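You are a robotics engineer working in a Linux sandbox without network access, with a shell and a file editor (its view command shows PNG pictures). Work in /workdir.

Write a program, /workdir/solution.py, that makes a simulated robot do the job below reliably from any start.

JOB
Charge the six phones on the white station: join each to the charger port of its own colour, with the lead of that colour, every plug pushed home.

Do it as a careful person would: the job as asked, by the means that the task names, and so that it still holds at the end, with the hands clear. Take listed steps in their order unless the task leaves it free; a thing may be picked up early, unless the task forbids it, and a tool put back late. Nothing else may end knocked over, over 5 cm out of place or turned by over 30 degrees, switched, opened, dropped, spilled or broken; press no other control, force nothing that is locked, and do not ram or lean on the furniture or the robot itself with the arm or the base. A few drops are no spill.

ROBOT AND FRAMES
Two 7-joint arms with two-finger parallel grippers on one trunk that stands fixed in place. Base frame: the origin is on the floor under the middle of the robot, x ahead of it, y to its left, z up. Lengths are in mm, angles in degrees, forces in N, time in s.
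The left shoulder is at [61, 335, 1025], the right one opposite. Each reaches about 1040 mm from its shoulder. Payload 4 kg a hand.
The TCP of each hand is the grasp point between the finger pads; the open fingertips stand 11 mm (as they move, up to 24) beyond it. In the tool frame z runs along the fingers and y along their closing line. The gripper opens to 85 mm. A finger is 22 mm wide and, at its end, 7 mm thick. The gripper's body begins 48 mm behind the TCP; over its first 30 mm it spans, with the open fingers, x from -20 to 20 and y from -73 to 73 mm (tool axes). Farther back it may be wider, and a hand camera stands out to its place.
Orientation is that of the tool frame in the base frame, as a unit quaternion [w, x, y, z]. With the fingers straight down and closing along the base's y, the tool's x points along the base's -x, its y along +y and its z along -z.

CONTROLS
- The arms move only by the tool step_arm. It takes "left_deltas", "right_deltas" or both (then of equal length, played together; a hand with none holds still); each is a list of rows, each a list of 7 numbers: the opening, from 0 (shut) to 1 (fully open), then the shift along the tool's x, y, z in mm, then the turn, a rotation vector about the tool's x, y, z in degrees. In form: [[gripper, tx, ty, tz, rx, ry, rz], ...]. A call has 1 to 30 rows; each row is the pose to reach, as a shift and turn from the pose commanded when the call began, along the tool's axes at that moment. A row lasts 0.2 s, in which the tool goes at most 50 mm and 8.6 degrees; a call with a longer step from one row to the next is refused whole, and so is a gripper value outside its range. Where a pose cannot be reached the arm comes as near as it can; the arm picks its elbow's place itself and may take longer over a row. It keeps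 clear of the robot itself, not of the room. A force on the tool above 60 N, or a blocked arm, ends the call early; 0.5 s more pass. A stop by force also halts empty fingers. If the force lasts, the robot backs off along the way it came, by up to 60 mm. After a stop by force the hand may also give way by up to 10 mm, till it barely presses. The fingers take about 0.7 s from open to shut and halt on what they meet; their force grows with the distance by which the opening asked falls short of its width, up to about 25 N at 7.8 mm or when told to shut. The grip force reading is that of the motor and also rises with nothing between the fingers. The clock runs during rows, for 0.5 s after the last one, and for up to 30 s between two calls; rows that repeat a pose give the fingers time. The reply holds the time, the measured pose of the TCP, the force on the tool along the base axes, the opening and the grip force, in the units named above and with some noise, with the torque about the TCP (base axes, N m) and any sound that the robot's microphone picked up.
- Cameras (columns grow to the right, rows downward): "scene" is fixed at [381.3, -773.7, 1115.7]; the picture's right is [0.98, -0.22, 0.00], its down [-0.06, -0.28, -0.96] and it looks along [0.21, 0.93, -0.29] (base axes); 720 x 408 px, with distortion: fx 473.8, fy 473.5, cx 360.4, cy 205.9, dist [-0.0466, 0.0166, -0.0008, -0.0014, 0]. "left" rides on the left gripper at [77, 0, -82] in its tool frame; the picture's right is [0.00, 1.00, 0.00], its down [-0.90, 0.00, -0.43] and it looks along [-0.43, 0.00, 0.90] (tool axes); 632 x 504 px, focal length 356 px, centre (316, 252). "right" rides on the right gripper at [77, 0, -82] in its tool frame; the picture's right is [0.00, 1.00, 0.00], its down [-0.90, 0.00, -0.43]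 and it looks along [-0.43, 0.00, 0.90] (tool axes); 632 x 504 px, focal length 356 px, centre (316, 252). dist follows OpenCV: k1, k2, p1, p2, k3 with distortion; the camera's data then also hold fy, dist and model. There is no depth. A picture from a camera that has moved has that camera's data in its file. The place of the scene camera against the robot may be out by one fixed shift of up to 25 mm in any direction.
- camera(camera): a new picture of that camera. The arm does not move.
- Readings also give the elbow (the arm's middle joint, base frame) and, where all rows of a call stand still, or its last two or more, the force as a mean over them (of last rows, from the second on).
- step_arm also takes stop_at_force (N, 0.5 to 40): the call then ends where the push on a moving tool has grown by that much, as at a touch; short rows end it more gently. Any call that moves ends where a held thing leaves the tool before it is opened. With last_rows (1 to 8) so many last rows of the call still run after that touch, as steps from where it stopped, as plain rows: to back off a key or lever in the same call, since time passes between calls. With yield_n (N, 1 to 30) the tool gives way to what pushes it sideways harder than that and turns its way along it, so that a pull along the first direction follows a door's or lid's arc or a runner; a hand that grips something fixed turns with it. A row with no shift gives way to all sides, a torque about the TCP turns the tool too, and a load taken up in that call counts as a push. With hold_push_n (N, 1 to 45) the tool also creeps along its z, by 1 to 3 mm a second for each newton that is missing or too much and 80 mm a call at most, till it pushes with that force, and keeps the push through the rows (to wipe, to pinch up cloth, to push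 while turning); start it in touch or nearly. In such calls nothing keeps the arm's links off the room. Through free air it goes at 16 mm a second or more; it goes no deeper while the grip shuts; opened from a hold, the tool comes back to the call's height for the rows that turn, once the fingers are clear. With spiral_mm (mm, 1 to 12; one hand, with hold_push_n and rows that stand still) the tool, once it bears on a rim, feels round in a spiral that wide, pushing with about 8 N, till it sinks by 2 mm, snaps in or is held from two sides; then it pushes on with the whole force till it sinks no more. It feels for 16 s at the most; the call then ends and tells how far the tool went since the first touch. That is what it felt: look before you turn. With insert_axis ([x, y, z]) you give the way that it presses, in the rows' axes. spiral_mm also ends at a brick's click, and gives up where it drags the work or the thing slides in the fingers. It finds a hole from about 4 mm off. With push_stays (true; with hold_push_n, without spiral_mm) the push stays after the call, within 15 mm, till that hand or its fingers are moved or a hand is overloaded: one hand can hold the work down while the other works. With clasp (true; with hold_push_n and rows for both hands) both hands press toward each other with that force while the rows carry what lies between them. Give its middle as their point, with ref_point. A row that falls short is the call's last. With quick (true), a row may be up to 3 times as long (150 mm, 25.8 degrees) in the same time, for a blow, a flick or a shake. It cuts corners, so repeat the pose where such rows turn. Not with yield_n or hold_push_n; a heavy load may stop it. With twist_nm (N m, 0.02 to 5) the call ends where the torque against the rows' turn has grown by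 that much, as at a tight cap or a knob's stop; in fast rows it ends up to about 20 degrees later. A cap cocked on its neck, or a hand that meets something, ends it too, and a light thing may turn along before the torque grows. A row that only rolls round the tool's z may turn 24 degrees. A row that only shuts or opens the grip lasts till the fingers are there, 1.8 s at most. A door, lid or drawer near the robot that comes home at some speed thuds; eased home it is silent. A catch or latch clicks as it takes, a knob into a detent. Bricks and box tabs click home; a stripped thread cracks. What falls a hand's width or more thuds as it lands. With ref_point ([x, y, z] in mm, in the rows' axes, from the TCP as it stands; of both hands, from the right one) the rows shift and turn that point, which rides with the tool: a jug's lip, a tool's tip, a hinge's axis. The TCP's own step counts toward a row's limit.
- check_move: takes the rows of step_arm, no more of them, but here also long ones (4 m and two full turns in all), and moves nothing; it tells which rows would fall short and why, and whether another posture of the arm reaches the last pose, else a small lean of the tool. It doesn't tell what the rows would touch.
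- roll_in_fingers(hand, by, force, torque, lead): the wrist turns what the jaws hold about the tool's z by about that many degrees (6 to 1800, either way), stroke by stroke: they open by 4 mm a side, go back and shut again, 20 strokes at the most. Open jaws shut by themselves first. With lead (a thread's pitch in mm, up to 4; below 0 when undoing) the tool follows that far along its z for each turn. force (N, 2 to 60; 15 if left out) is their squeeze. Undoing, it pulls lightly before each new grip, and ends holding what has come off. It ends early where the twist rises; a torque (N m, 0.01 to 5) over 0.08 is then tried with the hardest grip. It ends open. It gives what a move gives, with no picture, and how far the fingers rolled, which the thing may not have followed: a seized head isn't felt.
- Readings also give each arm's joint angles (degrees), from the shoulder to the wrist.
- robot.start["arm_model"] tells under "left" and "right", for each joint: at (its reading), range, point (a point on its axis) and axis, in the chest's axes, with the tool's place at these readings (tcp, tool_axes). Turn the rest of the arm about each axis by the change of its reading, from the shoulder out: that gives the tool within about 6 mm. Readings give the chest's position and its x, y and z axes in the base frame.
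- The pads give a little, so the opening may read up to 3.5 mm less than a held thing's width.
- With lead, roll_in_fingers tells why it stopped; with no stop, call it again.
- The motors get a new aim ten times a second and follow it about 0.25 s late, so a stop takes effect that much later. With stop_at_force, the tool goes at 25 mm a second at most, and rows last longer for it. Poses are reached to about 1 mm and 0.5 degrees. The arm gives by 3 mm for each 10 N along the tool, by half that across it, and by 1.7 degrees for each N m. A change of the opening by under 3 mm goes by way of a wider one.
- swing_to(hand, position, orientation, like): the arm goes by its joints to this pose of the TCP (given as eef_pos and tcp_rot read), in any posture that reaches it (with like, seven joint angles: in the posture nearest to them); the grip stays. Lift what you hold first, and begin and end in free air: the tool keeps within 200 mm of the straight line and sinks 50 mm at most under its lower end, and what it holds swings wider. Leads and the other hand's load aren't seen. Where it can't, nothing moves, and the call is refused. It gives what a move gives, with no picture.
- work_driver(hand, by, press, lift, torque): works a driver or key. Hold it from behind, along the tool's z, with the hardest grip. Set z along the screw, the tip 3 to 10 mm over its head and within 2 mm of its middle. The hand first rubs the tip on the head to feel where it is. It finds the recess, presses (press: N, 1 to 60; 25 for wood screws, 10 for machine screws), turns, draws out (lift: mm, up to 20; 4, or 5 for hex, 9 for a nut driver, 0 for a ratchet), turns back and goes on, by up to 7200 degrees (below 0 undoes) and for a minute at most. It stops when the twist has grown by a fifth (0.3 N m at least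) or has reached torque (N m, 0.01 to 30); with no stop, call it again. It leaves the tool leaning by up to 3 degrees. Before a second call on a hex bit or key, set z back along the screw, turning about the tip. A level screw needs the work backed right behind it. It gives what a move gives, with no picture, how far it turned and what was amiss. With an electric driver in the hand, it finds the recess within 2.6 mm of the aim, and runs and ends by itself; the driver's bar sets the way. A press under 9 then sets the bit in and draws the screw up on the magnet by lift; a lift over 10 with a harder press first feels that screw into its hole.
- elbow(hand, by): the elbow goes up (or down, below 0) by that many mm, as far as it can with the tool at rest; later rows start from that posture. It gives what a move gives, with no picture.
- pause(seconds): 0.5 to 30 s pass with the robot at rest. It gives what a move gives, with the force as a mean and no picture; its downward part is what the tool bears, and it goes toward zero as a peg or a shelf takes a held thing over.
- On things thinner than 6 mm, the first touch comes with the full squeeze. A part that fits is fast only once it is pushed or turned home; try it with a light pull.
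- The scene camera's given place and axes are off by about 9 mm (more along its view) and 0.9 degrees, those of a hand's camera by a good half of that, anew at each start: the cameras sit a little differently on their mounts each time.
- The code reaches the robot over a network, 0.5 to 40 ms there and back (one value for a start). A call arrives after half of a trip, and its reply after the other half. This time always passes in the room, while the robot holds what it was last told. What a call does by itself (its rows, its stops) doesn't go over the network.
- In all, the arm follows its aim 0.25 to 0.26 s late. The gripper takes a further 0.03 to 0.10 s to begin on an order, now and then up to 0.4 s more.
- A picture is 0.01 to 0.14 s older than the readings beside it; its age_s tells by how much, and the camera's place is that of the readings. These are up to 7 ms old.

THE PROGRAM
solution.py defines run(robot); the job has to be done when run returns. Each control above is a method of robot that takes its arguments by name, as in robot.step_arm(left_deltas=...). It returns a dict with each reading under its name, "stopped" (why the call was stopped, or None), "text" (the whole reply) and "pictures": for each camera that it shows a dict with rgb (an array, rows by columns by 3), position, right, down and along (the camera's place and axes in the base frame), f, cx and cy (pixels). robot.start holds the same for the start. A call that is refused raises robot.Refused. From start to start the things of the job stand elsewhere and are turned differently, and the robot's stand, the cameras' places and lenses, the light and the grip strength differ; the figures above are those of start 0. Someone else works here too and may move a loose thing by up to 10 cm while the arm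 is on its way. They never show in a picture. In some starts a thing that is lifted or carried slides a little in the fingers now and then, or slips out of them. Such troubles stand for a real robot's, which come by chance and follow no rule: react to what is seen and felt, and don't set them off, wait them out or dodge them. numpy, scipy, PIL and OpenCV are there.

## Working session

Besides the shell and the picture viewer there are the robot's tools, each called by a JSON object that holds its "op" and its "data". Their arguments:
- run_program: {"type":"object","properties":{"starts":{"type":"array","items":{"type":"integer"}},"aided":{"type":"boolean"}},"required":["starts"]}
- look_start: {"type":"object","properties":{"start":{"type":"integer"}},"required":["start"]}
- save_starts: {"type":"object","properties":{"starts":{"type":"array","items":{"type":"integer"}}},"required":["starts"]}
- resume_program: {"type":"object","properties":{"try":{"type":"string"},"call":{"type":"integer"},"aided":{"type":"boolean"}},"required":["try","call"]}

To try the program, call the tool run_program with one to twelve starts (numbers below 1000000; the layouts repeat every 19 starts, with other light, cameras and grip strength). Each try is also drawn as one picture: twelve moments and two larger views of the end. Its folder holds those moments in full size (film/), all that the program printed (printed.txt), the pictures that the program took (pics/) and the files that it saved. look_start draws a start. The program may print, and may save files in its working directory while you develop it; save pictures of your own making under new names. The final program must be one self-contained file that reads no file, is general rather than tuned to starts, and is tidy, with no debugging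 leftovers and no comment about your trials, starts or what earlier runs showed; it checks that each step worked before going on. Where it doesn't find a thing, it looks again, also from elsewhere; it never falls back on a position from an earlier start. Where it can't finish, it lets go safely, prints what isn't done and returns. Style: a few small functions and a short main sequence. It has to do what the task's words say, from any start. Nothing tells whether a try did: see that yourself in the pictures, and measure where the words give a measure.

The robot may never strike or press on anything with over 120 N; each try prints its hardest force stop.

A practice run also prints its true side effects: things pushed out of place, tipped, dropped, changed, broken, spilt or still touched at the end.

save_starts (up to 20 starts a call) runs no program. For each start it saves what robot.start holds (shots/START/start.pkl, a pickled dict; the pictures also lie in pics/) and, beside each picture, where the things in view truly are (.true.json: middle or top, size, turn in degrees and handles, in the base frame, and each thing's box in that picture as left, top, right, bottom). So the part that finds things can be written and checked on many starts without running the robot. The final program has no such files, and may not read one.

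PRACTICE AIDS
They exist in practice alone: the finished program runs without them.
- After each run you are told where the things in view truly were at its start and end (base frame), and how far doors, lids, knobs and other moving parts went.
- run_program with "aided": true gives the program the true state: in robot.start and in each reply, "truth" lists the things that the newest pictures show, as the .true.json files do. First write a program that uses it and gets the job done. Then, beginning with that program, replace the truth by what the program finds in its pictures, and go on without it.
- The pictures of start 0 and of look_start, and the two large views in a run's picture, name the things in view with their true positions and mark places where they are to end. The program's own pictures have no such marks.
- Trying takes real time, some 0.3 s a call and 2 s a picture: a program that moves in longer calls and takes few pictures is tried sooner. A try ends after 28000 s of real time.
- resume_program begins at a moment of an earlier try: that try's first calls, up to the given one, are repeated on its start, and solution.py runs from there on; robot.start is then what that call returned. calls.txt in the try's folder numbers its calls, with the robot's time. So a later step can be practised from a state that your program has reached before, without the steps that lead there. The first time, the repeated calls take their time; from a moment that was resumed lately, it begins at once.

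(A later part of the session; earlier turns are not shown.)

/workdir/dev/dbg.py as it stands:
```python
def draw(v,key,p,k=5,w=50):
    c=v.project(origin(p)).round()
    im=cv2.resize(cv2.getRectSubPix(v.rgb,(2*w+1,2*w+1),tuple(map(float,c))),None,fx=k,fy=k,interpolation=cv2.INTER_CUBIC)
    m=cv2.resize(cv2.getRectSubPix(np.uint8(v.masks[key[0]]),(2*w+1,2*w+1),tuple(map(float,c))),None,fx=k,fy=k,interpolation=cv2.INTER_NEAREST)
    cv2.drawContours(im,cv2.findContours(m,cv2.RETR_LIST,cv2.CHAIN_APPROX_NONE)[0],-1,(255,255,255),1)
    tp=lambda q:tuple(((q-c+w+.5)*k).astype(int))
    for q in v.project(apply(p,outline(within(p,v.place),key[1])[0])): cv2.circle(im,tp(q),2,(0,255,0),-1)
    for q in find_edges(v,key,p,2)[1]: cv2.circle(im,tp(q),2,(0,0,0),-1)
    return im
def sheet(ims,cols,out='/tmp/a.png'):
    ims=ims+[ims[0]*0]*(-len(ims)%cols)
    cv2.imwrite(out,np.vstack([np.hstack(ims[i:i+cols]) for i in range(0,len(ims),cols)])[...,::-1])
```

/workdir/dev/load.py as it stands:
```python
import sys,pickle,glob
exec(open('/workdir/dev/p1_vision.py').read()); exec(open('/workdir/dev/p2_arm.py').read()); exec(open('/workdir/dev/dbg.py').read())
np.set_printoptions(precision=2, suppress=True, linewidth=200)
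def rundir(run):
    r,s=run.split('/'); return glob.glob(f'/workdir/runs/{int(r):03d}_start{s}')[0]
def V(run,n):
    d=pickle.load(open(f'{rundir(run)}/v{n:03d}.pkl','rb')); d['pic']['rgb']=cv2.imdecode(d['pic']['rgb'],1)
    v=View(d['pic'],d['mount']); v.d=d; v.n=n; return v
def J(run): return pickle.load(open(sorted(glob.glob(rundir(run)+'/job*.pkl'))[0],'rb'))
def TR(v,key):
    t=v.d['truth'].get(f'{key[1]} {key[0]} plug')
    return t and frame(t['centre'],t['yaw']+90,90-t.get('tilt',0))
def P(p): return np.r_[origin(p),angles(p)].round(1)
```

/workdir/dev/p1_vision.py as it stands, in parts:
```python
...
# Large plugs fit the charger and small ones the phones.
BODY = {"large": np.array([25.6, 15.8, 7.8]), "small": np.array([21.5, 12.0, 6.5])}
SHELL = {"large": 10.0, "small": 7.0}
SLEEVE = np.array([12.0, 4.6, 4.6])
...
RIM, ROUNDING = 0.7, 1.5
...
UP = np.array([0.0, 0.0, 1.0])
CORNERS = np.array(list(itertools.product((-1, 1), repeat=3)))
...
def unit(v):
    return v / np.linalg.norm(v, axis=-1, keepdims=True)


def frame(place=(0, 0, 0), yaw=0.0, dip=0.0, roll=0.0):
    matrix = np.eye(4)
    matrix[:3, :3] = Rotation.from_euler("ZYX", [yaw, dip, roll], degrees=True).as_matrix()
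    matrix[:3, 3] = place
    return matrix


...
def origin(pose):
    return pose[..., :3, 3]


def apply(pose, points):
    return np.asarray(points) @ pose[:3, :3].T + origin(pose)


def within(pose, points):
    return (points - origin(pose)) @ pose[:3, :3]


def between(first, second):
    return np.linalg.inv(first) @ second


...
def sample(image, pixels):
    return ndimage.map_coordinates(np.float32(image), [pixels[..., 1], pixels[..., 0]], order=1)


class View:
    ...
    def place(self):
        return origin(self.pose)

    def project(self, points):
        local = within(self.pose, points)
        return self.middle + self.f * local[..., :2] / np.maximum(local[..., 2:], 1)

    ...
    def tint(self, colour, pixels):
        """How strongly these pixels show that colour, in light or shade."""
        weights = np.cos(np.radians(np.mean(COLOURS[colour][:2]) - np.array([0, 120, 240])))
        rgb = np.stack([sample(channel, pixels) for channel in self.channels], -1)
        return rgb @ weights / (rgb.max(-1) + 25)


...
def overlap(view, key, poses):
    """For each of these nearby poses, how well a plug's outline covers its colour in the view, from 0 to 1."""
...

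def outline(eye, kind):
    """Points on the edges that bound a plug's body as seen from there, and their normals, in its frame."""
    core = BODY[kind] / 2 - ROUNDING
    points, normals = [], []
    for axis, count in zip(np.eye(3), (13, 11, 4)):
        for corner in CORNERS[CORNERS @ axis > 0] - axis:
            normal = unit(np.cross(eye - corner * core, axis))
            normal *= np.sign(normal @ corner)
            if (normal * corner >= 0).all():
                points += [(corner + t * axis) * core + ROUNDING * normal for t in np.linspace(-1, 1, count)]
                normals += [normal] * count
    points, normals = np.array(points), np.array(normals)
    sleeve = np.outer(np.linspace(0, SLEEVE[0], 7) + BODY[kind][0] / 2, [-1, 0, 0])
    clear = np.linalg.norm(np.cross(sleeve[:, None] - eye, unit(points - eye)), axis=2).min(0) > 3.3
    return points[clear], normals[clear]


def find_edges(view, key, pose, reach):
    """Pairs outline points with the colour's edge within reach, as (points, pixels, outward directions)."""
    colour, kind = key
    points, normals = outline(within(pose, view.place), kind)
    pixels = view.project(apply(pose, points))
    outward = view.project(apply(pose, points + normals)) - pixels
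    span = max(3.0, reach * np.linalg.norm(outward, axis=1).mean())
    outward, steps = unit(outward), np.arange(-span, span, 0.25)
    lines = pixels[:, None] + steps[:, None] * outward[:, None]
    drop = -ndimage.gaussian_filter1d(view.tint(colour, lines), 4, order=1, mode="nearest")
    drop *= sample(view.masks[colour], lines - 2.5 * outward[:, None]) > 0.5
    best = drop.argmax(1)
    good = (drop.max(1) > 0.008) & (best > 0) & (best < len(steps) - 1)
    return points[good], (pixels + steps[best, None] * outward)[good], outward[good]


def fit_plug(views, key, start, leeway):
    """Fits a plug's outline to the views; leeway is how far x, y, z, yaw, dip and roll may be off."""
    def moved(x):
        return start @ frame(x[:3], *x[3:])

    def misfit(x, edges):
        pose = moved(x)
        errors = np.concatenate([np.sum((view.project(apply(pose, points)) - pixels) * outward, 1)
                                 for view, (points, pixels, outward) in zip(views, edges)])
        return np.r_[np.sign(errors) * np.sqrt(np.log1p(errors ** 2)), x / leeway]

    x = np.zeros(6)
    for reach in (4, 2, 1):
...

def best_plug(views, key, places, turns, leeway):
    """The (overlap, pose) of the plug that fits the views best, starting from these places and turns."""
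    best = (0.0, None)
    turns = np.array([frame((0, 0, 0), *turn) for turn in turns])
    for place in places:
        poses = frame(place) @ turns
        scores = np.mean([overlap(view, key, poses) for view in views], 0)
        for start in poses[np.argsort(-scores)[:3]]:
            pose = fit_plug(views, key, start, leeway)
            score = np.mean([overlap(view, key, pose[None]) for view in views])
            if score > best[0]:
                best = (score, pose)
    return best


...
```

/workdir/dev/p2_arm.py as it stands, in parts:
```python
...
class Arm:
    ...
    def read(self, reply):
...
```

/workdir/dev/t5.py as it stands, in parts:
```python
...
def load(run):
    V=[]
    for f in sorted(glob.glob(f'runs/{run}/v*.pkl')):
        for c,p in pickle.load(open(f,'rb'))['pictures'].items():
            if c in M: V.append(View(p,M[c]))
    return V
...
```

```bash
cd /workdir; python3 - <<'E'
import pickle,numpy as np,glob
np.set_printoptions(precision=0,suppress=True,linewidth=200)
for s in sorted(int(p.split('/')[1]) for p in glob.glob('shots/*/start.pkl')):
    d=pickle.load(open(f'shots/{s}/start.pkl','rb'))
    f=lambda k:' '.join('%d'%x for x in d[k])
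    print(s,'L',f('left_joint angles'),'|',f('left_eef_pos'),' R',f('right_joint angles'),'|',f('right_eef_pos'),'|',f('chest position'))
m=d['arm_model']
print(m['left']['range'],m['right']['range']); print(np.array(m['right']['point']),np.array(m['right']['axis'])[0], m['left']['axis'][0])
E
```

```text
0 L 10 14 -19 75 4 91 150 | 431 158 1131  R -49 38 -90 93 38 87 136 | 444 -312 1041 | 0 0 1024
1 L -4 18 -39 87 11 78 143 | 431 160 1053  R -12 13 -41 89 9 80 150 | 415 -196 1071 | 0 0 1024
2 L 7 19 -29 76 9 86 143 | 442 123 1096  R 41 26 71 82 -25 88 -150 | 491 -357 1077 | 0 0 1024
3 L -14 36 -62 75 31 86 135 | 514 175 1040  R -50 38 -91 93 38 88 136 | 441 -317 1041 | 0 0 1024
4 L -10 13 -39 87 8 82 150 | 417 193 1084  R -15 18 -52 88 14 80 142 | 423 -178 1067 | 0 0 1024
5 L -41 26 -88 88 26 91 133 | 400 225 1103  R -28 30 -68 80 28 87 142 | 486 -242 1069 | 0 0 1025
6 L 14 21 -24 79 8 80 141 | 448 100 1055  R 41 27 83 97 -27 79 -134 | 436 -422 1027 | 0 0 1024
7 L 18 22 -20 73 7 86 141 | 451 86 1086  R -45 32 -79 91 31 83 143 | 452 -300 1043 | 0 0 1024
8 L -17 24 -46 80 17 82 151 | 490 233 1059  R -7 18 -43 85 12 81 142 | 430 -160 1068 | 0 0 1024
9 L -9 12 -38 80 7 89 151 | 416 194 1126  R 2 17 -33 77 9 87 144 | 436 -143 1106 | 0 0 1024
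10 L -9 12 -38 84 7 85 151 | 415 196 1106  R -4 30 -40 75 19 80 144 | 517 -166 1031 | 0 0 1024
11 L 11 22 -28 79 10 80 140 | 448 101 1057  R 118 -33 81 90 33 93 143 | 429 -334 1094 | 0 0 1024
12 L -8 14 -38 88 9 80 148 | 420 185 1072  R -35 32 -72 88 30 81 141 | 472 -268 1033 | 0 0 1024
13 L 13 21 -26 73 9 87 141 | 448 101 1096  R -44 30 -81 83 29 91 145 | 455 -297 1092 | 0 0 1025
14 L -38 19 -75 89 18 85 141 | 402 222 1093  R -14 16 -50 81 12 87 144 | 423 -179 1106 | 0 0 1024
15 L 2 24 -41 84 16 77 135 | 446 109 1033  R -47 32 -85 86 32 90 142 | 449 -306 1077 | 0 0 1024
16 L -9 26 -40 80 17 78 149 | 503 203 1033  R -31 31 -68 86 29 81 141 | 479 -255 1034 | 0 0 1024
17 L 4 18 -33 74 10 90 143 | 439 135 1116  R -29 22 -71 88 21 84 137 | 415 -197 1081 | 0 0 1024
18 L 6 17 -29 80 8 84 145 | 438 138 1085  R -50 33 -90 85 33 94 142 | 440 -318 1098 | 0 0 1024
19 L 18 21 -20 73 7 85 142 | 450 91 1086  R 38 29 66 87 -27 80 -150 | 504 -350 1027 | 0 0 1024
21 L 7 17 -27 73 7 91 146 | 437 140 1128  R -47 32 -85 87 32 90 142 | 449 -305 1076 | 0 0 1024
25 L 22 35 -15 46 9 98 146 | 539 64 1109  R 40 25 72 89 -24 82 -146 | 470 -385 1051 | 0 0 1024
30 L 17 22 -20 79 7 79 141 | 451 89 1050  R 31 27 63 79 -24 88 -150 | 508 -385 1074 | 0 0 1024
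40 L 7 20 -30 82 10 80 142 | 442 124 1058  R -47 37 -88 91 37 87 137 | 450 -305 1046 | 0 0 1024
49 L 19 21 -19 69 7 90 142 | 451 85 1108  R 29 23 55 89 -19 77 -151 | 487 -394 1029 | 0 0 1025
[[-175.0, 175.0], [-126.0, 126.0], [-175.0, 175.0], [2.0, 145.0], [-175.0, 175.0], [-117.0, 117.0], [-175.0, 175.0]] [[-175.0, 175.0], [-126.0, 126.0], [-175.0, 175.0], [2.0, 145.0], [-175.0, 175.0], [-117.0, 117.0], [-175.0, 175.0]]
[[  60. -330. -128.]
 [  63. -335.    0.]
 [ 139. -299.  193.]
 [ 215. -253.  384.]
 [ 396. -345.  336.]
 [ 487. -394.  314.]
 [ 488. -394.  146.]] [0. 0. 1.] [0.0, 0.0, -1.0]
```

```bash
cd /workdir; python3 - <<'E'
s=open('dev/p1_vision.py').read()
s=s.replace('''BODY = {"large": np.array([25.6, 15.8, 7.8]), "small": np.array([21.5, 12.0, 6.5])}''','''BODY = {"large": np.array([26.0, 16.0, 8.0]), "small": np.array([22.0, 12.5, 7.0])}''')
s=s.replace('''        return start @ frame(x[:3], *x[3:])

    def misfit(x, edges):
        pose = moved(x)
        errors = np.concatenate([np.sum((view.project(apply(pose, points)) - pixels) * outward, 1)
                                 for view, (points, pixels, outward) in zip(views, edges)])
        return np.r_[np.sign(errors) * np.sqrt(np.log1p(errors ** 2)), x / leeway]

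    x = np.zeros(6)''','''        return start @ frame(x[:3], *x[3:6])

    def misfit(x, edges):
        pose, fringes = moved(x), x[6:]
        errors = np.concatenate([np.sum((view.project(apply(pose, points)) - pixels) * outward, 1) + fringe
                                 for view, fringe, (points, pixels, outward) in zip(views, fringes, edges)])
        return np.r_[np.sign(errors) * np.sqrt(np.log1p(errors ** 2)), x[:6] / leeway, fringes]

    x = np.zeros(6 + len(views))''')
open('dev/p1_vision.py','w').write(s)
E
cat > dev/t7.py <<'E'
exec(open('/workdir/dev/load.py').read())
import re,ast
for run in sys.argv[1:]:
  for l in open(rundir(run)+'/printed.txt'):
    m=re.match(r"  measure (\[.*?\]) (\(.*?\)) (\S+) \[(.*?)\]",l)
    if not m: continue
    ns=ast.literal_eval(m[1]); key=ast.literal_eval(m[2]); old=np.array(m[4].split(),float)
    vs=[V(run,n) for n in ns]
    if vs[1].d['hand'][2,3]>868: continue
    turns=[(old[3],old[4],r) for r in (-30,0,30,90)]
    s,p=best_plug(vs,key,[old[:3]],turns,[9,9,9,20,20,20])
    s3,p3=best_plug(vs+[V(run,ns[0]-1)],key,[old[:3]],turns,[9,9,9,20,20,20])
    t=TR(vs[1],key)
    print(run,ns[1],key[0],key[1][0],'old',old[5],round(s,2),P(p)[2:],P(p3)[2:],'' if t is None else (origin(p3)-origin(t)).round(1),'' if t is None else P(t)[4])
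E
python3 dev/t7.py 8/0 8/2 8/11 | sed 's/  */ /g'
```

```text
8/0 20 yellow l old -24.7 0.93 [772.2 90.6 -2. 5. ] [772.2 90.6 -2. 5. ] [ 0.2 -0.5 0.2] 0.0
8/0 21 yellow l old 0.0 0.92 [772.4 89.8 -0.2 -1.3] [772.3 90.7 -1.4 -11.4] [ 0. -0.5 0.3] 0.0
8/0 25 yellow s old -0.5 0.9 [773. -75.6 0.4 -6.3] [773. -75.6 0.4 -6.3] [-0.3 -0.9 1. ] 3.0
8/0 26 yellow s old 6.4 0.93 [772.2 -74.4 3.7 2.8] [772.6 -74.3 3.5 2.3] [-0.2 -1. 0.6] 3.0
8/0 30 purple l old 0.0 0.92 [772.1 90.1 -2.2 2. ] [772.1 90.1 -2.2 2. ] [ 0.3 -0.6 0.1] 0.0
8/0 31 purple l old 0.0 0.91 [772.3 88.9 1.1 -1. ] [772.4 88.9 0.8 -1.2] [ 0. -0.7 0.4] 0.0
8/0 35 purple s old -40.3 0.93 [771.2 51.3 -1.6 -38.3] [770.8 52. -2.4 8.9] [ 1.8 0.3 -0.2] 0.0
8/0 36 purple s old -38.2 0.88 [772.3 47.6 4.3 -21.7] [771.9 50.2 0.5 -30. ] [1.3 0.6 0.9] 0.0
8/0 38 purple s old -37.7 0.91 [771.5 48.2 2.3 -37.4] [772.1 47.9 4.8 -22.2] [1. 0.8 1.1] 0.0
8/0 39 purple s old -39.3 0.85 [771.7 50.4 -0.4 3.4] [771.7 50.5 -0.4 4.4] [1.3 0.6 0.7] 0.0
8/0 41 orange l old -24.1 0.92 [772.2 86.8 -2.5 2.6] [772.2 86.8 -2.5 2.6] 
8/0 42 orange l old 0.0 0.89 [772.4 85.6 -0.3 -1.3] [772.4 86. -1.2 0.3] 
8/0 46 orange s old -22.3 0.92 [771.8 88.9 -1. 9.4] [771.8 88.9 -1. 9.4] 
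8/0 47 orange s old 0.0 0.88 [771.9 88.7 0.3 -7.2] [772.3 87.1 3.1 -17.7] 
8/0 51 red l old -34.4 0.9 [772.6 90.5 -1.1 2.1] [772.6 90.5 -1.1 2.1] [-0.2 -0.5 0.6] 0.0
8/0 52 red l old 0.0 0.88 [772.4 89.8 0.2 -1. ] [773.1 88.2 2.9 -17.7] [-0.8 -0.7 1.1] 0.0
8/0 56 red s old -19.6 0.81 [770.7 16.2 4.4 -10.8] [769.9 15.3 -0. -14.4] [ 2.1 -0.2 -1.1] 0.0
8/0 57 red s old 0.0 0.79 [771.4 18.3 1. -4.1] [771.4 17.1 3.1 -8.7] [ 1.8 -0.1 0.4] 0.0
8/0 61 red s old -7.4 0.85 [776.4 28.4 21.1 4.6] [776.4 28.4 21.1 4.6] [1.6 0.5 0.4] 21.0
8/0 62 red s old 1.5 0.88 [776.2 28.7 20.8 2.8] [776.3 28.4 21. 2.5] [1.6 0.5 0.3] 21.0
8/0 64 pink l old -17.8 0.93 [772.8 90.1 -1.3 4.7] [772.8 90.1 -1.3 4.7] [ 0.4 -0.3 0.8] 0.0
8/0 65 pink l old -1.2 0.92 [772.9 89.8 0.5 0.7] [772.6 90.1 -1.6 -14.3] [ 0.3 -0.3 0.6] 0.0
8/0 69 pink l old 88.3 0.72 [774.3 100.9 -0.7 18.1] [774.3 100.9 -0.7 18.1] [-69.6 249.9 -1.7] 0.0
8/0 70 pink l old 93.2 0.73 [774.9 101.6 -2. -83.5] [775.1 102. 0.4 96.1] [-70.3 248.7 -0.9] 0.0
8/0 72 blue s old 0.0 0.89 [771.9 90.3 -1. -1.2] [771.9 89.1 2.5 -7.5] [0.4 1.6 0.9] 0.0
8/0 73 blue s old 0.0 0.91 [771.8 90.2 -0. 6.1] [771.9 90.2 -0.1 6.5] [0.4 1.5 0.9] 0.0
8/0 77 blue l old 15.6 0.92 [775. 84.4 4.2 15.1] [775. 84.4 4.2 15.1] [ 0.2 -0.3 -0. ] 4.0
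8/0 78 blue l old 16.6 0.9 [774.5 84.9 4.2 13.8] [774.7 85.1 3.8 16. ] [ 0.5 -0.1 -0.3] 4.0
8/0 82 pink s old -10.8 0.92 [774.8 93.2 -1.9 -8.9] [774.8 93.2 -1.9 -8.9] [ 0.3 1.4 -0.2] 0.0
8/0 83 pink s old -29.3 0.91 [775.6 91.8 1.1 -29.2] [775.5 91.8 1.4 -31.4] [-0.3 1.1 0.5] 0.0
8/0 87 pink s old 25.9 0.66 [775.6 -91. -1.9 22.9] [ 773.6 -126.1 -29. 72.9] [ 1.9 67.7 -48.4] -5.0
8/2 20 yellow l old -21.9 0.92 [772.1 90.9 -0.1 5. ] [772.1 90.9 -0.1 5. ] [0.1 0.4 0.1] 0.0
8/2 21 yellow l old 0.0 0.95 [771.3 90.6 -0.6 -1.8] [772.1 91.2 -1.7 1. ] [0.2 0.4 0.1] 0.0
8/2 25 yellow s old 5.0 0.94 [772.7 -73.7 4.5 -5.9] [772.7 -73.7 4.5 -5.9] [ 0.3 -0.3 0.7] 3.0
8/2 26 yellow s old 15.3 0.9 [772.6 -73.2 5.8 3.9] [772.9 -73.6 4.6 -5.1] [ 0.3 -0.4 0.9] 3.0
8/2 28 yellow s old 10.9 0.89 [772.9 -76. -2.4 6.2] [772.9 -74.9 -0.8 6.5] [ 0.4 -0.9 0.9] 2.0
8/2 29 yellow s old 0.3 0.91 [772.6 -73.3 1.8 -0.6] [772.3 -73.7 -0.3 17.7] [ 0.8 -0.8 0.3] 2.0
8/2 33 purple l old -31.0 0.9 [772.1 91. -0.8 -0.6] [772.1 91. -0.8 -0.6] [ 0.1 -0.1 0.1] 0.0
8/2 34 purple l old 0.0 0.88 [772.2 89.9 1.2 -0.7] [772.2 90.8 0.2 -6.3] [ 0.2 -0. 0.2] 0.0
8/2 38 purple s old 0.4 0.91 [772.1 49.1 0.2 -36.6] [771.6 48.7 1.9 2.2] [1.1 1.4 0.6] 0.0
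8/2 39 purple s old 0.0 0.89 [772.1 49.7 1.4 5.4] [772.1 49.7 1.1 5.7] [1. 1.5 1.1] 0.0
8/2 43 orange l old -21.1 0.9 [771.9 88.3 0. -19.6] [771.9 88.3 0. -19.6] 
8/2 44 orange l old 0.0 0.9 [771.4 88.1 -0.8 -2.7] [772.4 88.1 -0.9 1.1] 
8/2 48 orange s old -22.7 0.93 [771.8 90.8 -0.1 10.2] [771.8 90.8 -0.1 10.2] 
8/2 49 orange s old -4.1 0.91 [771.6 91.5 -2.2 1.3] [772.1 91.2 -2.1 4.1] 
8/2 53 red l old -30.3 0.94 [772.1 88.8 -0.5 -24.1] [772.1 88.8 -0.5 -24.1] [0.6 0. 0.1] 0.0
8/2 54 red l old 0.0 0.92 [771.5 88.7 -0.2 -0.4] [772.1 88.3 1. -19.3] [0.6 0. 0.1] 0.0
8/2 58 red s old -20.5 0.77 [769.6 13.4 6.4 -7. ] [769.7 12.8 5. 0.9] [ 3.6 0.3 -1.3] 0.0
8/2 59 red s old 0.0 0.76 [769.5 17.2 2.3 -6.3] [770.1 16.1 3.5 -5.8] [ 3.4 0.1 -0.9] 0.0
8/2 61 red s old -24.8 0.76 [770.9 22.5 4.1 -4.8] [771.3 24.2 2.2 4.5] [1.8 1. 0.3] 0.0
8/2 64 pink l old -3.1 0.92 [773. 89.9 1.1 -1.3] [773. 89.9 1.1 -1.3] [0.3 0.2 1. ] 0.0
8/2 65 pink l old -13.9 0.91 [772.5 90.8 1.5 2.1] [772.6 90.8 0. 3.3] [0.4 0. 0.6] 0.0
8/2 67 pink l old -3.7 0.93 [772.6 87.9 -2.7 0.6] [772.4 87.7 -2.1 -0.8] [0.3 0.1 0.4] 0.0
8/2 68 pink l old -14.8 0.9 [772.1 86.7 0.4 -0. ] [772.3 87.2 -1.6 1.7] [ 0.3 -0. 0.3] 0.0
8/2 70 blue s old 0.0 0.88 [770.5 95.9 -6.3 129.9] [771.8 91.8 -1.5 3.5] [0.6 1. 0.8] 0.0
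8/2 71 blue s old 0.0 0.87 [771.3 90.8 1.6 4.9] [771.3 90.7 2.2 5.2] [0.6 0.9 0.3] 0.0
8/2 75 blue l old -23.2 0.91 [774. 84.2 6.6 145.4] [774. 84.2 6.6 145.4] [0.3 0.5 1. ] 6.0
8/2 76 blue l old -0.5 0.91 [771.9 84.9 5. -1.7] [773.1 84.9 5. -0.4] [0.9 0.7 0.1] 6.0
8/2 80 pink s old -6.4 0.94 [772.3 90.3 0.1 3.1] [772.3 90.3 0.1 3.1] [0.5 1.7 1.3] 0.0
8/2 81 pink s old -18.6 0.89 [772.4 88.5 5.2 -13.4] [772.6 90.3 3.4 7.8] [0.1 1.5 1.6] 0.0
8/2 83 pink s old -7.8 0.95 [772.3 90.6 -2.4 122.6] [771.9 88.5 1. 0.1] [0.2 1.7 0.9] 0.0
8/2 84 pink s old 2.8 0.92 [771.8 89.2 -0.3 3.6] [771.8 89.4 -0.4 3.5] [0.1 1.6 0.8] 0.0
8/11 20 yellow l old -23.1 0.93 [772.6 91.2 -2.6 4.9] [772.6 91.2 -2.6 4.9] [-0.1 -1.2 0.6] 0.0
8/11 22 yellow l old -24.0 0.93 [772.8 90.5 -0.3 3.6] [772.5 91.1 -2.1 2.8] [ 0. -0.9 0.5] 0.0
8/11 24 yellow s old -2.8 0.92 [772.4 90.8 -2. 5.4] [772.4 91.2 -2.2 5.1] [-0.1 -0.1 1.4] 0.0
8/11 26 yellow s old -3.2 0.93 [772.3 90.5 -0.9 3.1] [772.2 90.5 -0.9 1.7] [0. 0.2 1.2] 0.0
8/11 28 purple l old 0.0 0.91 [772.8 91.2 -2.3 3.3] [772.9 90.9 -1.6 2.6] [-0.3 -1. 0.9] 0.0
8/11 29 purple l old 0.0 0.92 [772. 89.5 1.9 -3.3] [772.5 90.5 -0.4 6.3] [-0.1 -1. 0.5] 0.0
8/11 33 purple s old -35.6 0.92 [772.2 52.4 -1.3 -37. ] [771.9 50.9 -1.2 4.7] [0.9 0.8 0.9] 0.0
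8/11 34 purple s old 0.0 0.87 [771.9 51.6 0.4 4.3] [772.2 48.4 6. -23. ] [1.3 0.6 1.2] 0.0
8/11 38 orange l old -28.0 0.92 [772.7 90.4 -1.7 -20.8] [772.7 90.4 -1.7 -20.8] 
8/11 39 orange l old -17.1 0.9 [771.8 90.3 -0.6 -0.4] [772.5 90.4 -0.9 -0. ] 
8/11 41 orange l old -28.6 0.92 [773. 90.7 -1.5 4.8] [772.6 91.4 -2.6 5.8] 
8/11 42 orange l old 0.0 0.9 [771.4 90.3 0.5 -5.6] [772.9 90.3 0.4 -5.5] 
8/11 46 orange s old -6.6 0.88 [773.7 88.5 3. -13.3] [773.7 88.5 3. -13.3] 
8/11 47 orange s old -16.7 0.89 [773.1 90.3 1.5 2.3] [772.8 89.7 1.9 -10.2] 
8/11 49 orange s old 0.0 0.9 [772.3 88.4 2. -28.1] [771.9 90. -0.1 7.8] 
8/11 50 orange s old -12.8 0.9 [772. 90.1 0.3 5.6] [771.8 90.2 0.4 5.1] 
8/11 52 red l old -30.6 0.91 [772.5 90.5 -0. 143.8] [771. 89.9 0.9 -26.5] [ 1. -0.8 -1. ] 0.0
8/11 53 red l old 2.0 0.86 [773.6 89.7 0.5 -0.3] [773.5 89.9 0.5 0.2] [-0.5 -1.1 1.5] 0.0
8/11 57 red s old 0.0 0.84 [771.2 90.1 0.3 3.5] [771.6 90.4 -1.9 -11.2] [0.8 0.7 0.6] 0.0
8/11 59 red s old 0.0 0.84 [772.3 89.5 0.7 2.2] [772.2 89.6 0.8 1.2] [0.1 0. 1.2] 0.0
8/11 61 pink l old -21.5 0.93 [773.4 89.8 0.7 1.7] [773.4 89.8 0.7 1.7] [ 0.1 -0.3 1.4] 0.0
8/11 62 pink l old -1.8 0.87 [774.4 89.6 1.8 1. ] [773.5 89.8 1.5 1.2] [-0.1 -0.3 1.5] 0.0
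8/11 66 blue s old 0.0 0.93 [772.3 89.5 0.6 138.5] [772.3 89.5 0.6 138.5] [0.3 1. 1.3] 0.0
8/11 67 blue s old 0.0 0.9 [772. 90.2 0.2 2.6] [772. 90.1 -0.1 2.8] [0.5 1.1 1. ] 0.0
8/11 71 blue l old 35.8 0.92 [777.5 96.1 4. 37.6] [777.5 96.1 4. 37.6] [ 0. -0.4 0.5] 4.0
8/11 73 blue l old 35.3 0.92 [777.1 96.3 3.9 36.8] [777. 95.9 4.1 36.7] [ 0.3 -0.1 0. ] 4.0
8/11 75 pink s old 105.2 0.84 [775.3 95.8 1.5 92.7] [775. 95.9 1. 91.4] [0.4 2. 1. ] 0.0
8/11 79 pink s old 103.8 0.86 [775. 96.4 0.4 88.7] [775.5 96.3 0.7 89.3] [0.2 1.8 1.5] 0.0
```

```bash
cd /workdir; python3 - <<'E'
s=open('dev/p1_vision.py').read()
a=s.index('def outline('); b=s.index('def best_plug(')
s=s[:a]+'''def outline(eye, kind):
    """The edges that bound a plug's body as seen from there, as (points, normal) in its frame."""
    core = BODY[kind] / 2 - ROUNDING
    sleeve = np.outer(np.linspace(0, SLEEVE[0], 7) + BODY[kind][0] / 2, [-1, 0, 0])
    for axis, count in zip(np.eye(3), (13, 13, 3)):
        for corner in CORNERS[CORNERS @ axis > 0] - axis:
            normal = unit(np.cross(eye - corner * core, axis))
            normal *= np.sign(normal @ corner)
            if (normal * corner >= 0).all():
                points = (corner + np.outer(np.linspace(-1, 1, count), axis)) * core + ROUNDING * normal
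                clear = np.linalg.norm(np.cross(sleeve[:, None] - eye, unit(points - eye)), axis=2).min(0) > 3.8
                if clear.any():
                    yield points[clear], normal


def find_edge(view, colour, pose, points, normal, reach):
    """Pairs an edge's points with the colour's end within reach, as (points, pixels, outward directions)."""
    pixels = view.project(apply(pose, points))
    outward = view.project(apply(pose, points + normal)) - pixels
    span = max(3.0, reach * np.linalg.norm(outward, axis=1).mean())
    outward, steps = unit(outward), np.arange(-span, span, 0.125)
    lines = pixels[:, None] + steps[:, None] * outward[:, None]
    drop = -ndimage.gaussian_filter1d(view.tint(colour, lines), 7, order=1, mode="nearest")
    drop *= sample(view.masks[colour], lines - 2.5 * outward[:, None]) > 0.5
    best = drop.argmax(1)
    good = (drop.max(1) > 0.004) & (best > 0) & (best < len(steps) - 1)
    return points[good], (pixels + steps[best, None] * outward)[good], outward[good]


def fit_plug(views, key, start, leeway):
    """Fits a plug's outline to the views; leeway is how far x, y, z, yaw, dip and roll may be off.

    Blur and shade shift each edge a little as a whole, so an edge's slant counts more than its place.
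    """
    def moved(x):
        return start @ frame(x[:3], *x[3:6])

    def misfit(x, edges):
        pose, shifts = moved(x), x[6:]
        errors = [3 * (np.sum((view.project(apply(pose, points)) - pixels) * outward, 1) + shift)
                  for shift, (view, points, pixels, outward) in zip(shifts, edges)]
        errors = np.concatenate(errors + [2 * shifts])
        return np.r_[2 * np.sign(errors) * np.sqrt(np.log1p(errors ** 2 / 4)), x[:6] / leeway]

    x = np.zeros(6)
    for reach in (4, 2, 1):
        pose = moved(x)
        edges = [(view, *find_edge(view, key[0], pose, *edge, reach))
                 for view in views for edge in outline(within(pose, view.place), key[1])]
        x = least_squares(misfit, np.r_[x, np.zeros(len(edges))], args=(edges,), ftol=1e-3).x[:6]
    return moved(x)


'''+s[b:]
s=s.replace('''    return ndimage.map_coordinates(np.float32(image), [pixels[..., 1], pixels[..., 0]], order=1)''','''    return ndimage.map_coordinates(image, [pixels[..., 1], pixels[..., 0]], np.float32, order=1)''')
open('dev/p1_vision.py','w').write(s)
s=open('dev/dbg.py').read()
a=s.index('    for q in v.project'); b=s.index('    return im')
s=s[:a]+'''    for e in outline(within(p,v.place),key[1]):
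        for q in v.project(apply(p,e[0])): cv2.circle(im,tp(q),2,(0,255,0),-1)
        for q in find_edge(v,key[0],p,*e,2)[1]: cv2.circle(im,tp(q),1,(0,0,0),-1)
'''+s[b:]
open('dev/dbg.py','w').write(s)
E
cat > dev/t7.py <<'E'
exec(open('/workdir/dev/load.py').read())
import re,ast,time
for run in sys.argv[1:]:
  for l in open(rundir(run)+'/printed.txt'):
    m=re.match(r"  measure (\[.*?\]) (\(.*?\)) (\S+) \[(.*?)\]",l)
    if not m: continue
    ns=ast.literal_eval(m[1]); key=ast.literal_eval(m[2]); old=np.array(m[4].split(),float)
    vs=[V(run,n) for n in ns]
    if vs[0].d['hand'][2,3]>900: continue
    turns=[(old[3],old[4],r) for r in (-30,0,30,90)]
    s,p=best_plug(vs,key,[old[:3]],turns,[9,9,9,20,20,20])
    s3,p3=best_plug(vs+[V(run,ns[0]-1)],key,[old[:3]],turns,[9,9,9,20,20,20])
    t=TR(vs[1],key)
    print(f"{ns[1]}{key[0][:2]}{key[1][0].upper()} r{P(p)[5]:.0f}/{P(p3)[5]:.0f} d{P(p)[4]:.0f}/{P(p3)[4]:.0f}/{'' if t is None else int(P(t)[4])} z{p3[2,3]-768-BODY[key[1]][2]/2:.1f}",end='; ')
  print()
E
time (python3 dev/t7.py 8/0 8/2 & python3 dev/t7.py 8/11 > /tmp/o; wait; cat /tmp/o)
```

```text
21yeL r-2/-1 d1/0/0 z0.5; 26yeS r1/1 d4/4/3 z1.1; 31puL r-0/-0 d0/0/0 z0.2; 36puS r3/3 d0/0/0 z0.1; 39puS r2/2 d2/2/0 z0.1; 42orL r-2/-1 d0/-0/ z0.5; 47orS r-2/1 d1/0/ z0.5; 52reL r-2/-2 d2/2/0 z0.4; 57reS r0/0 d2/1/0 z-0.3; 62reS r3/1 d22/23/21 z5.0; 65piL r-0/-1 d-0/0/0 z1.3; 70piL r84/84 d3/3/0 z1.4; 73blS r4/4 d-0/-1/0 z0.3; 78blL r15/14 d5/5/4 z2.6; 83piS r-29/-36 d0/-0/0 z3.7; 
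21yeL r-1/-1 d-0/-0/0 z0.1; 26yeS r3/-1 d5/4/3 z1.5; 29yeS r-2/-1 d1/0/2 z1.1; 34puL r-2/-2 d4/3/0 z0.5; 39puS r1/1 d0/-0/0 z0.3; 44orL r-2/-2 d-1/-0/ z0.4; 49orS r2/2 d0/1/ z0.7; 54reL r-2/-1 d1/0/0 z-0.4; 59reS r-5/-4 d1/2/0 z-1.5; 65piL r-1/1 d0/-1/0 z0.7; 68piL r-0/-0 d-1/-1/0 z0.6; 71blS r-3/2 d2/-0/0 z-0.5; 76blL r-1/-0 d6/6/6 z1.0; 81piS r2/1 d0/1/0 z1.3; 84piS r2/2 d-0/-0/0 z0.4; 
29puL r-0/2 d0/-1/0 z0.5; 34puS r3/0 d1/2/0 z0.2; 39orL r-1/-0 d0/-1/ z0.4; 42orL r-1/0 d1/-1/ z0.7; 47orS r0/0 d-1/-1/ z1.3; 50orS r4/3 d-2/-2/ z0.4; 53reL r-2/-2 d3/2/0 z1.5; 55reL r1/1 d-1/-1/0 z-0.9; 62piL r-0/-1 d0/1/0 z1.4; 67blS r2/1 d-1/-1/0 z0.4; 
real	0m36.515s
user	0m47.272s
sys	0m0.369s
```

```bash
cd /workdir; cat > dev/t8.py <<'E'
exec(open('/workdir/dev/load.py').read())
import re,ast,time
for run in sys.argv[1:]:
  for l in open(rundir(run)+'/printed.txt'):
    m=re.match(r"  measure (\[.*?\]) (\(.*?\)) (\S+) \[(.*?)\]",l)
    if m: ns=ast.literal_eval(m[1]); key=ast.literal_eval(m[2])
    m=re.match(r"held \[(.*?)\] \[(.*?)\]",l)
    if not m: continue
    held=frame(np.array(m[1].split(),float),*np.array(m[2].split(),float))
    out=f'{ns[1]+1}{key[0][:2]}{key[1][0].upper()}'
    for n in (ns[1]+1,ns[1]+2):
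        v=V(run,n); e=v.d['hand']@held
        p=fit_plug([v],key,e,[5,1,0.3,0.3,6,15]); d=P(between(e,p))
        out+=f" | w{v.d['width']} x{d[0]} y{d[1]} d{d[4]:.0f} r{d[5]:.0f} s{overlap(v,key,p[None])[0]:.2f}"
    print(out)
E
python3 dev/t8.py 8/0 8/2 8/11
```

```text
22yeL | w16.1 x1.5 y-0.0 d-2 r0 s0.84 | w16.1 x0.4 y-0.0 d-2 r1 s0.74
27yeS | w12.1 x0.7 y-0.3 d2 r1 s0.85 | w12.1 x-0.2 y-0.3 d-1 r0 s0.65
32puL | w16.4 x-3.4 y-2.0 d-14 r-0 s0.64 | w16.4 x0.5 y0.1 d0 r1 s0.82
43orL | w16.0 x0.7 y0.2 d-0 r1 s0.80 | w16.0 x0.9 y-0.2 d1 r1 s0.74
48orS | w12.5 x-0.9 y-0.6 d-6 r2 s0.77 | w12.5 x0.3 y-1.0 d2 r2 s0.78
53reL | w16.1 x-0.6 y0.1 d1 r-0 s0.87 | w16.1 x-0.4 y-0.3 d2 r1 s0.73
58reS | w12.4 x4.6 y-0.0 d-1 r-4 s0.72 | w12.7 x4.1 y0.2 d-2 r-4 s0.55
66piL | w16.4 x-1.4 y-0.7 d-0 r0 s0.54 | w16.4 x-4.6 y-0.4 d-4 r4 s0.80
74blS | w12.6 x-2.2 y-1.4 d-21 r1 s0.66 | w12.6 x1.3 y-0.6 d1 r-3 s0.73
79blL | w16.0 x0.4 y-0.3 d-1 r1 s0.84 | w16.0 x0.3 y-0.1 d4 r-0 s0.89
84piS | w13.1 x2.3 y-1.6 d9 r-12 s0.64 | w13.1 x-0.4 y-0.3 d4 r-12 s0.67
22yeL | w16.0 x0.8 y-0.4 d4 r-3 s0.77 | w16.0 x0.4 y0.2 d-1 r-1 s0.88
30yeS | w12.6 x-0.6 y0.8 d6 r-2 s0.88 | w12.6 x-0.6 y0.5 d6 r-1 s0.69
35puL | w15.9 x2.0 y-0.3 d6 r0 s0.84 | w15.9 x0.5 y0.4 d4 r0 s0.90
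40puS | w12.3 x3.3 y-0.4 d11 r-1 s0.92 | w12.3 x1.0 y0.5 d2 r-1 s0.88
45orL | w16.0 x0.4 y-0.1 d-1 r-2 s0.65 | w16.0 x-0.3 y0.1 d1 r-0 s0.89
50orS | w12.7 x0.6 y-0.8 d9 r6 s0.71 | w12.7 x-0.4 y0.2 d6 r2 s0.52
55reL | w16.2 x-0.1 y-0.3 d2 r-1 s0.86 | w16.2 x-0.5 y0.2 d3 r0 s0.78
72blS | w12.3 x3.0 y-0.3 d8 r-1 s0.76 | w12.8 x2.0 y-0.2 d4 r0 s0.88
77blL | w15.9 x0.1 y-0.1 d2 r-0 s0.90 | w15.9 x1.2 y0.1 d4 r-0 s0.88
85piS | w12.2 x-0.4 y0.2 d3 r-4 s0.26 | w12.2 x-0.2 y0.5 d8 r-2 s0.49
30puL | w15.9 x-0.9 y-0.1 d-6 r-0 s0.72 | w15.9 x0.0 y-0.5 d-5 r4 s0.84
35puS | w12.3 x2.7 y-1.0 d4 r-0 s0.67 | w12.3 x2.3 y-1.1 d1 r0 s0.80
43orL | w15.8 x-0.2 y-0.2 d-1 r-1 s0.84 | w15.8 x0.2 y-1.1 d-0 r0 s0.91
63piL | w16.3 x-1.1 y-0.5 d-2 r0 s0.44 | w16.3 x-1.9 y0.3 d1 r1 s0.73
68blS | w12.5 x0.5 y-1.0 d-6 r-1 s0.74 | w12.5 x2.4 y0.1 d2 r-0 s0.70
```

```bash
cd /workdir; cat > /tmp/t.py <<'E'
exec(open('/workdir/dev/load.py').read())
import re,ast,time
ims=[]
for run,want in (('8/0',(32,28,66,74,49)),('8/2',(40,85,86,51)),('8/11',(35,36,69))):
  for l in open(rundir(run)+'/printed.txt'):
    m=re.match(r"  measure (\[.*?\]) (\(.*?\)) (\S+) \[(.*?)\]",l)
    if m: ns=ast.literal_eval(m[1]); key=ast.literal_eval(m[2])
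    m=re.match(r"held \[(.*?)\] \[(.*?)\]",l)
    if not m: continue
    held=frame(np.array(m[1].split(),float),*np.array(m[2].split(),float))
    for n in (ns[1]+1,ns[1]+2):
      if n in want:
        v=V(run,n); e=v.d['hand']@held
        im=draw(v,key,e,k=3,w=45); im=np.uint8(255*(im/255)**0.7); cv2.putText(im,f'{run}:{n}',(3,14),0,.5,(0,255,255),1); ims.append(im)
sheet(ims,6)
E
python3 /tmp/t.py
```

```text
(no output)
```

View /tmp/a.png

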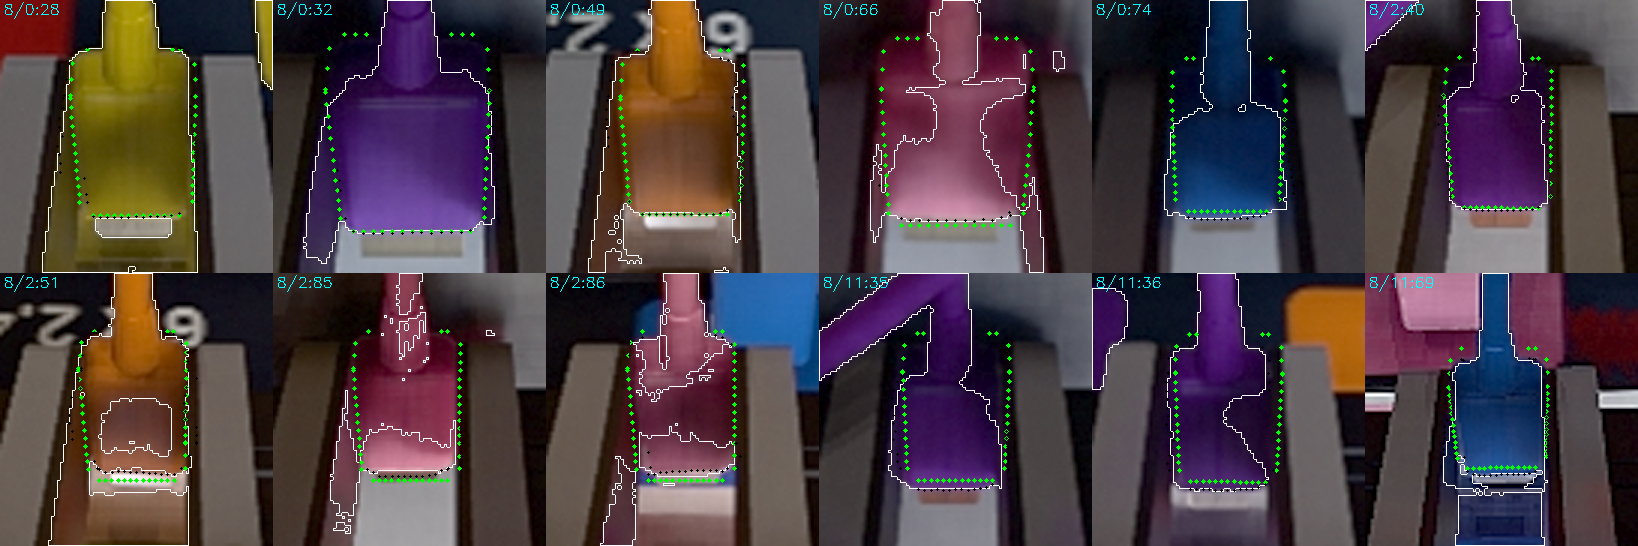

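```bash
cd /workdir; cat >> dev/p1_vision.py <<'E'


def front_edge(view, key, pose):
    """How much higher a held plug's front edge shows than that pose has it, and how much it is rolled."""
    colour, kind = key
    across, rises = np.linspace(-3.5, 3.5, 9), np.arange(-7, 4.5, 0.05)
    points = BODY[kind] / 2 * [1, 0, 1] - [0.3, 0, 0.3] + np.outer(across, [0, 1, 0])[:, None] + np.outer(rises, UP)
    drop = -ndimage.gaussian_filter1d(view.tint(colour, view.project(apply(pose, points))), 8, order=1)
    slant, rise = np.polyfit(across, rises[drop.argmax(1)], 1)
    return rise, np.degrees(np.arctan(slant))
E
python3 - <<'E'
s=open('/workdir/dev/t8.py').read()
a=s.index("        p=fit_plug"); 
s=s[:a]+'''        out+=" | %.1f r%.0f"%front_edge(v,key,e)
    print(out,end=';  ')
  print()
'''
open('/workdir/dev/t8.py','w').write(s)
E
python3 dev/t8.py 8/0 8/2 8/11
```

```text
22yeL | 1.1 r0 | 0.4 r0;  27yeS | 0.1 r0 | -0.0 r-1;  32puL | 0.1 r-1 | 0.1 r-0;  43orL | 0.5 r-0 | 3.9 r0;  48orS | 0.4 r0 | -0.2 r1;  53reL | -0.3 r-1 | 3.4 r-1;  58reS | 2.8 r-2 | -4.3 r-2;  66piL | -0.9 r-0 | -2.6 r4;  74blS | 0.7 r-2 | 0.3 r-3;  79blL | 0.4 r0 | -0.8 r-1;  84piS | -0.4 r-13 | -1.2 r-12;  
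22yeL | 0.2 r-2 | 0.2 r-1;  30yeS | -1.6 r-2 | -1.4 r-1;  35puL | 0.1 r-0 | 0.1 r-2;  40puS | 0.1 r-1 | 0.4 r-0;  45orL | 3.4 r2 | -0.4 r-1;  50orS | -0.8 r2 | -1.4 r3;  55reL | -0.3 r-1 | -0.4 r-1;  72blS | 0.8 r-2 | 0.8 r-1;  77blL | -0.1 r-1 | 0.4 r-3;  85piS | -1.0 r-5 | -1.7 r-4;  
30puL | 0.2 r-0 | 0.8 r3;  35puS | 1.2 r-2 | 1.0 r-1;  43orL | -0.1 r-1 | 0.0 r-0;  63piL | -0.5 r0 | -1.8 r-1;  68blS | 1.0 r-1 | 0.9 r-1;  
```

```bash
cd /workdir; python3 - <<'E'
s=open('dev/p1_vision.py').read()
s=s[:s.index('def front_edge(')]+'''def edge_rise(view, key, pose, end):
    """How much higher than that pose has it a held plug's front (1) or rear (-1) edge shows, and its roll."""
    colour, kind = key
    half = BODY[kind] / 2 - 0.4
    across = np.outer([-1, 1], np.linspace(1, 3.5, 4) if end > 0 else np.linspace(3.6, half[1] - 1.4, 4)).ravel()
    rises = end * np.arange(-6, 6, 0.05)
    points = half * [end, 0, end] + np.outer(across, [0, 1, 0])[:, None] + np.outer(rises, UP)
    drop = -ndimage.gaussian_filter1d(view.tint(colour, view.project(apply(pose, points))), 8, order=1)
    steep = (drop == ndimage.maximum_filter1d(drop, 21)) & (drop > 0.4 * drop.max(1, keepdims=True))
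    found = rises[steep.argmax(1)]
    return np.median(found), np.degrees(np.arctan(np.polyfit(across, found, 1)[0]))
'''
open('dev/p1_vision.py','w').write(s)
s=open('dev/t8.py').read()
s=s.replace('''out+=" | %.1f r%.0f"%front_edge(v,key,e)''','''out+=" | %.1f r%.0f %.1f"%(*edge_rise(v,key,e,1),edge_rise(v,key,e,-1)[0])''')
open('dev/t8.py','w').write(s)
E
python3 dev/t8.py 8/0 8/2 8/11
```

```text
22yeL | 1.3 r-0 1.1 | 0.5 r0 0.2;  27yeS | 0.3 r1 3.2 | 0.2 r-0 -0.2;  32puL | 0.2 r-1 3.3 | 0.2 r-0 0.3;  43orL | 0.6 r-0 0.7 | 0.4 r-1 1.2;  48orS | 0.5 r0 0.2 | -0.1 r1 0.6;  53reL | -0.2 r-1 -0.1 | -0.3 r-1 0.2;  58reS | 3.0 r-2 3.7 | -4.2 r-1 3.0;  66piL | -0.8 r-0 -0.7 | -2.5 r4 -5.1;  74blS | 0.9 r-3 1.2 | 0.5 r-3 1.6;  79blL | 0.5 r-0 0.5 | -0.7 r-1 0.6;  84piS | -0.3 r-14 0.8 | -1.1 r-12 1.0;  
22yeL | 0.3 r-2 1.8 | 0.3 r-1 0.4;  30yeS | -1.5 r-3 0.4 | -1.3 r-1 0.4;  35puL | 0.3 r0 3.2 | 0.2 r-2 1.1;  40puS | 0.3 r-1 2.7 | 0.6 r-0 1.3;  45orL | 0.7 r-2 0.3 | -0.2 r-1 0.1;  50orS | -0.8 r2 -0.0 | -1.2 r3 0.6;  55reL | -0.1 r-1 0.4 | -0.3 r-0 0.1;  72blS | 1.0 r-2 1.5 | 1.0 r-1 2.3;  77blL | 0.1 r-1 0.7 | 0.5 r-2 1.8;  85piS | -0.8 r-13 0.3 | -1.5 r-4 0.9;  
30puL | 0.3 r-0 3.5 | 1.0 r3 -0.4;  35puS | 1.4 r-2 1.8 | 1.2 r-1 2.7;  43orL | 0.1 r-1 -0.2 | 0.2 r-1 0.7;  63piL | -0.4 r1 -0.4 | -1.7 r-1 -1.5;  68blS | 1.2 r-1 5.4 | 1.0 r-1 1.7;  
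```

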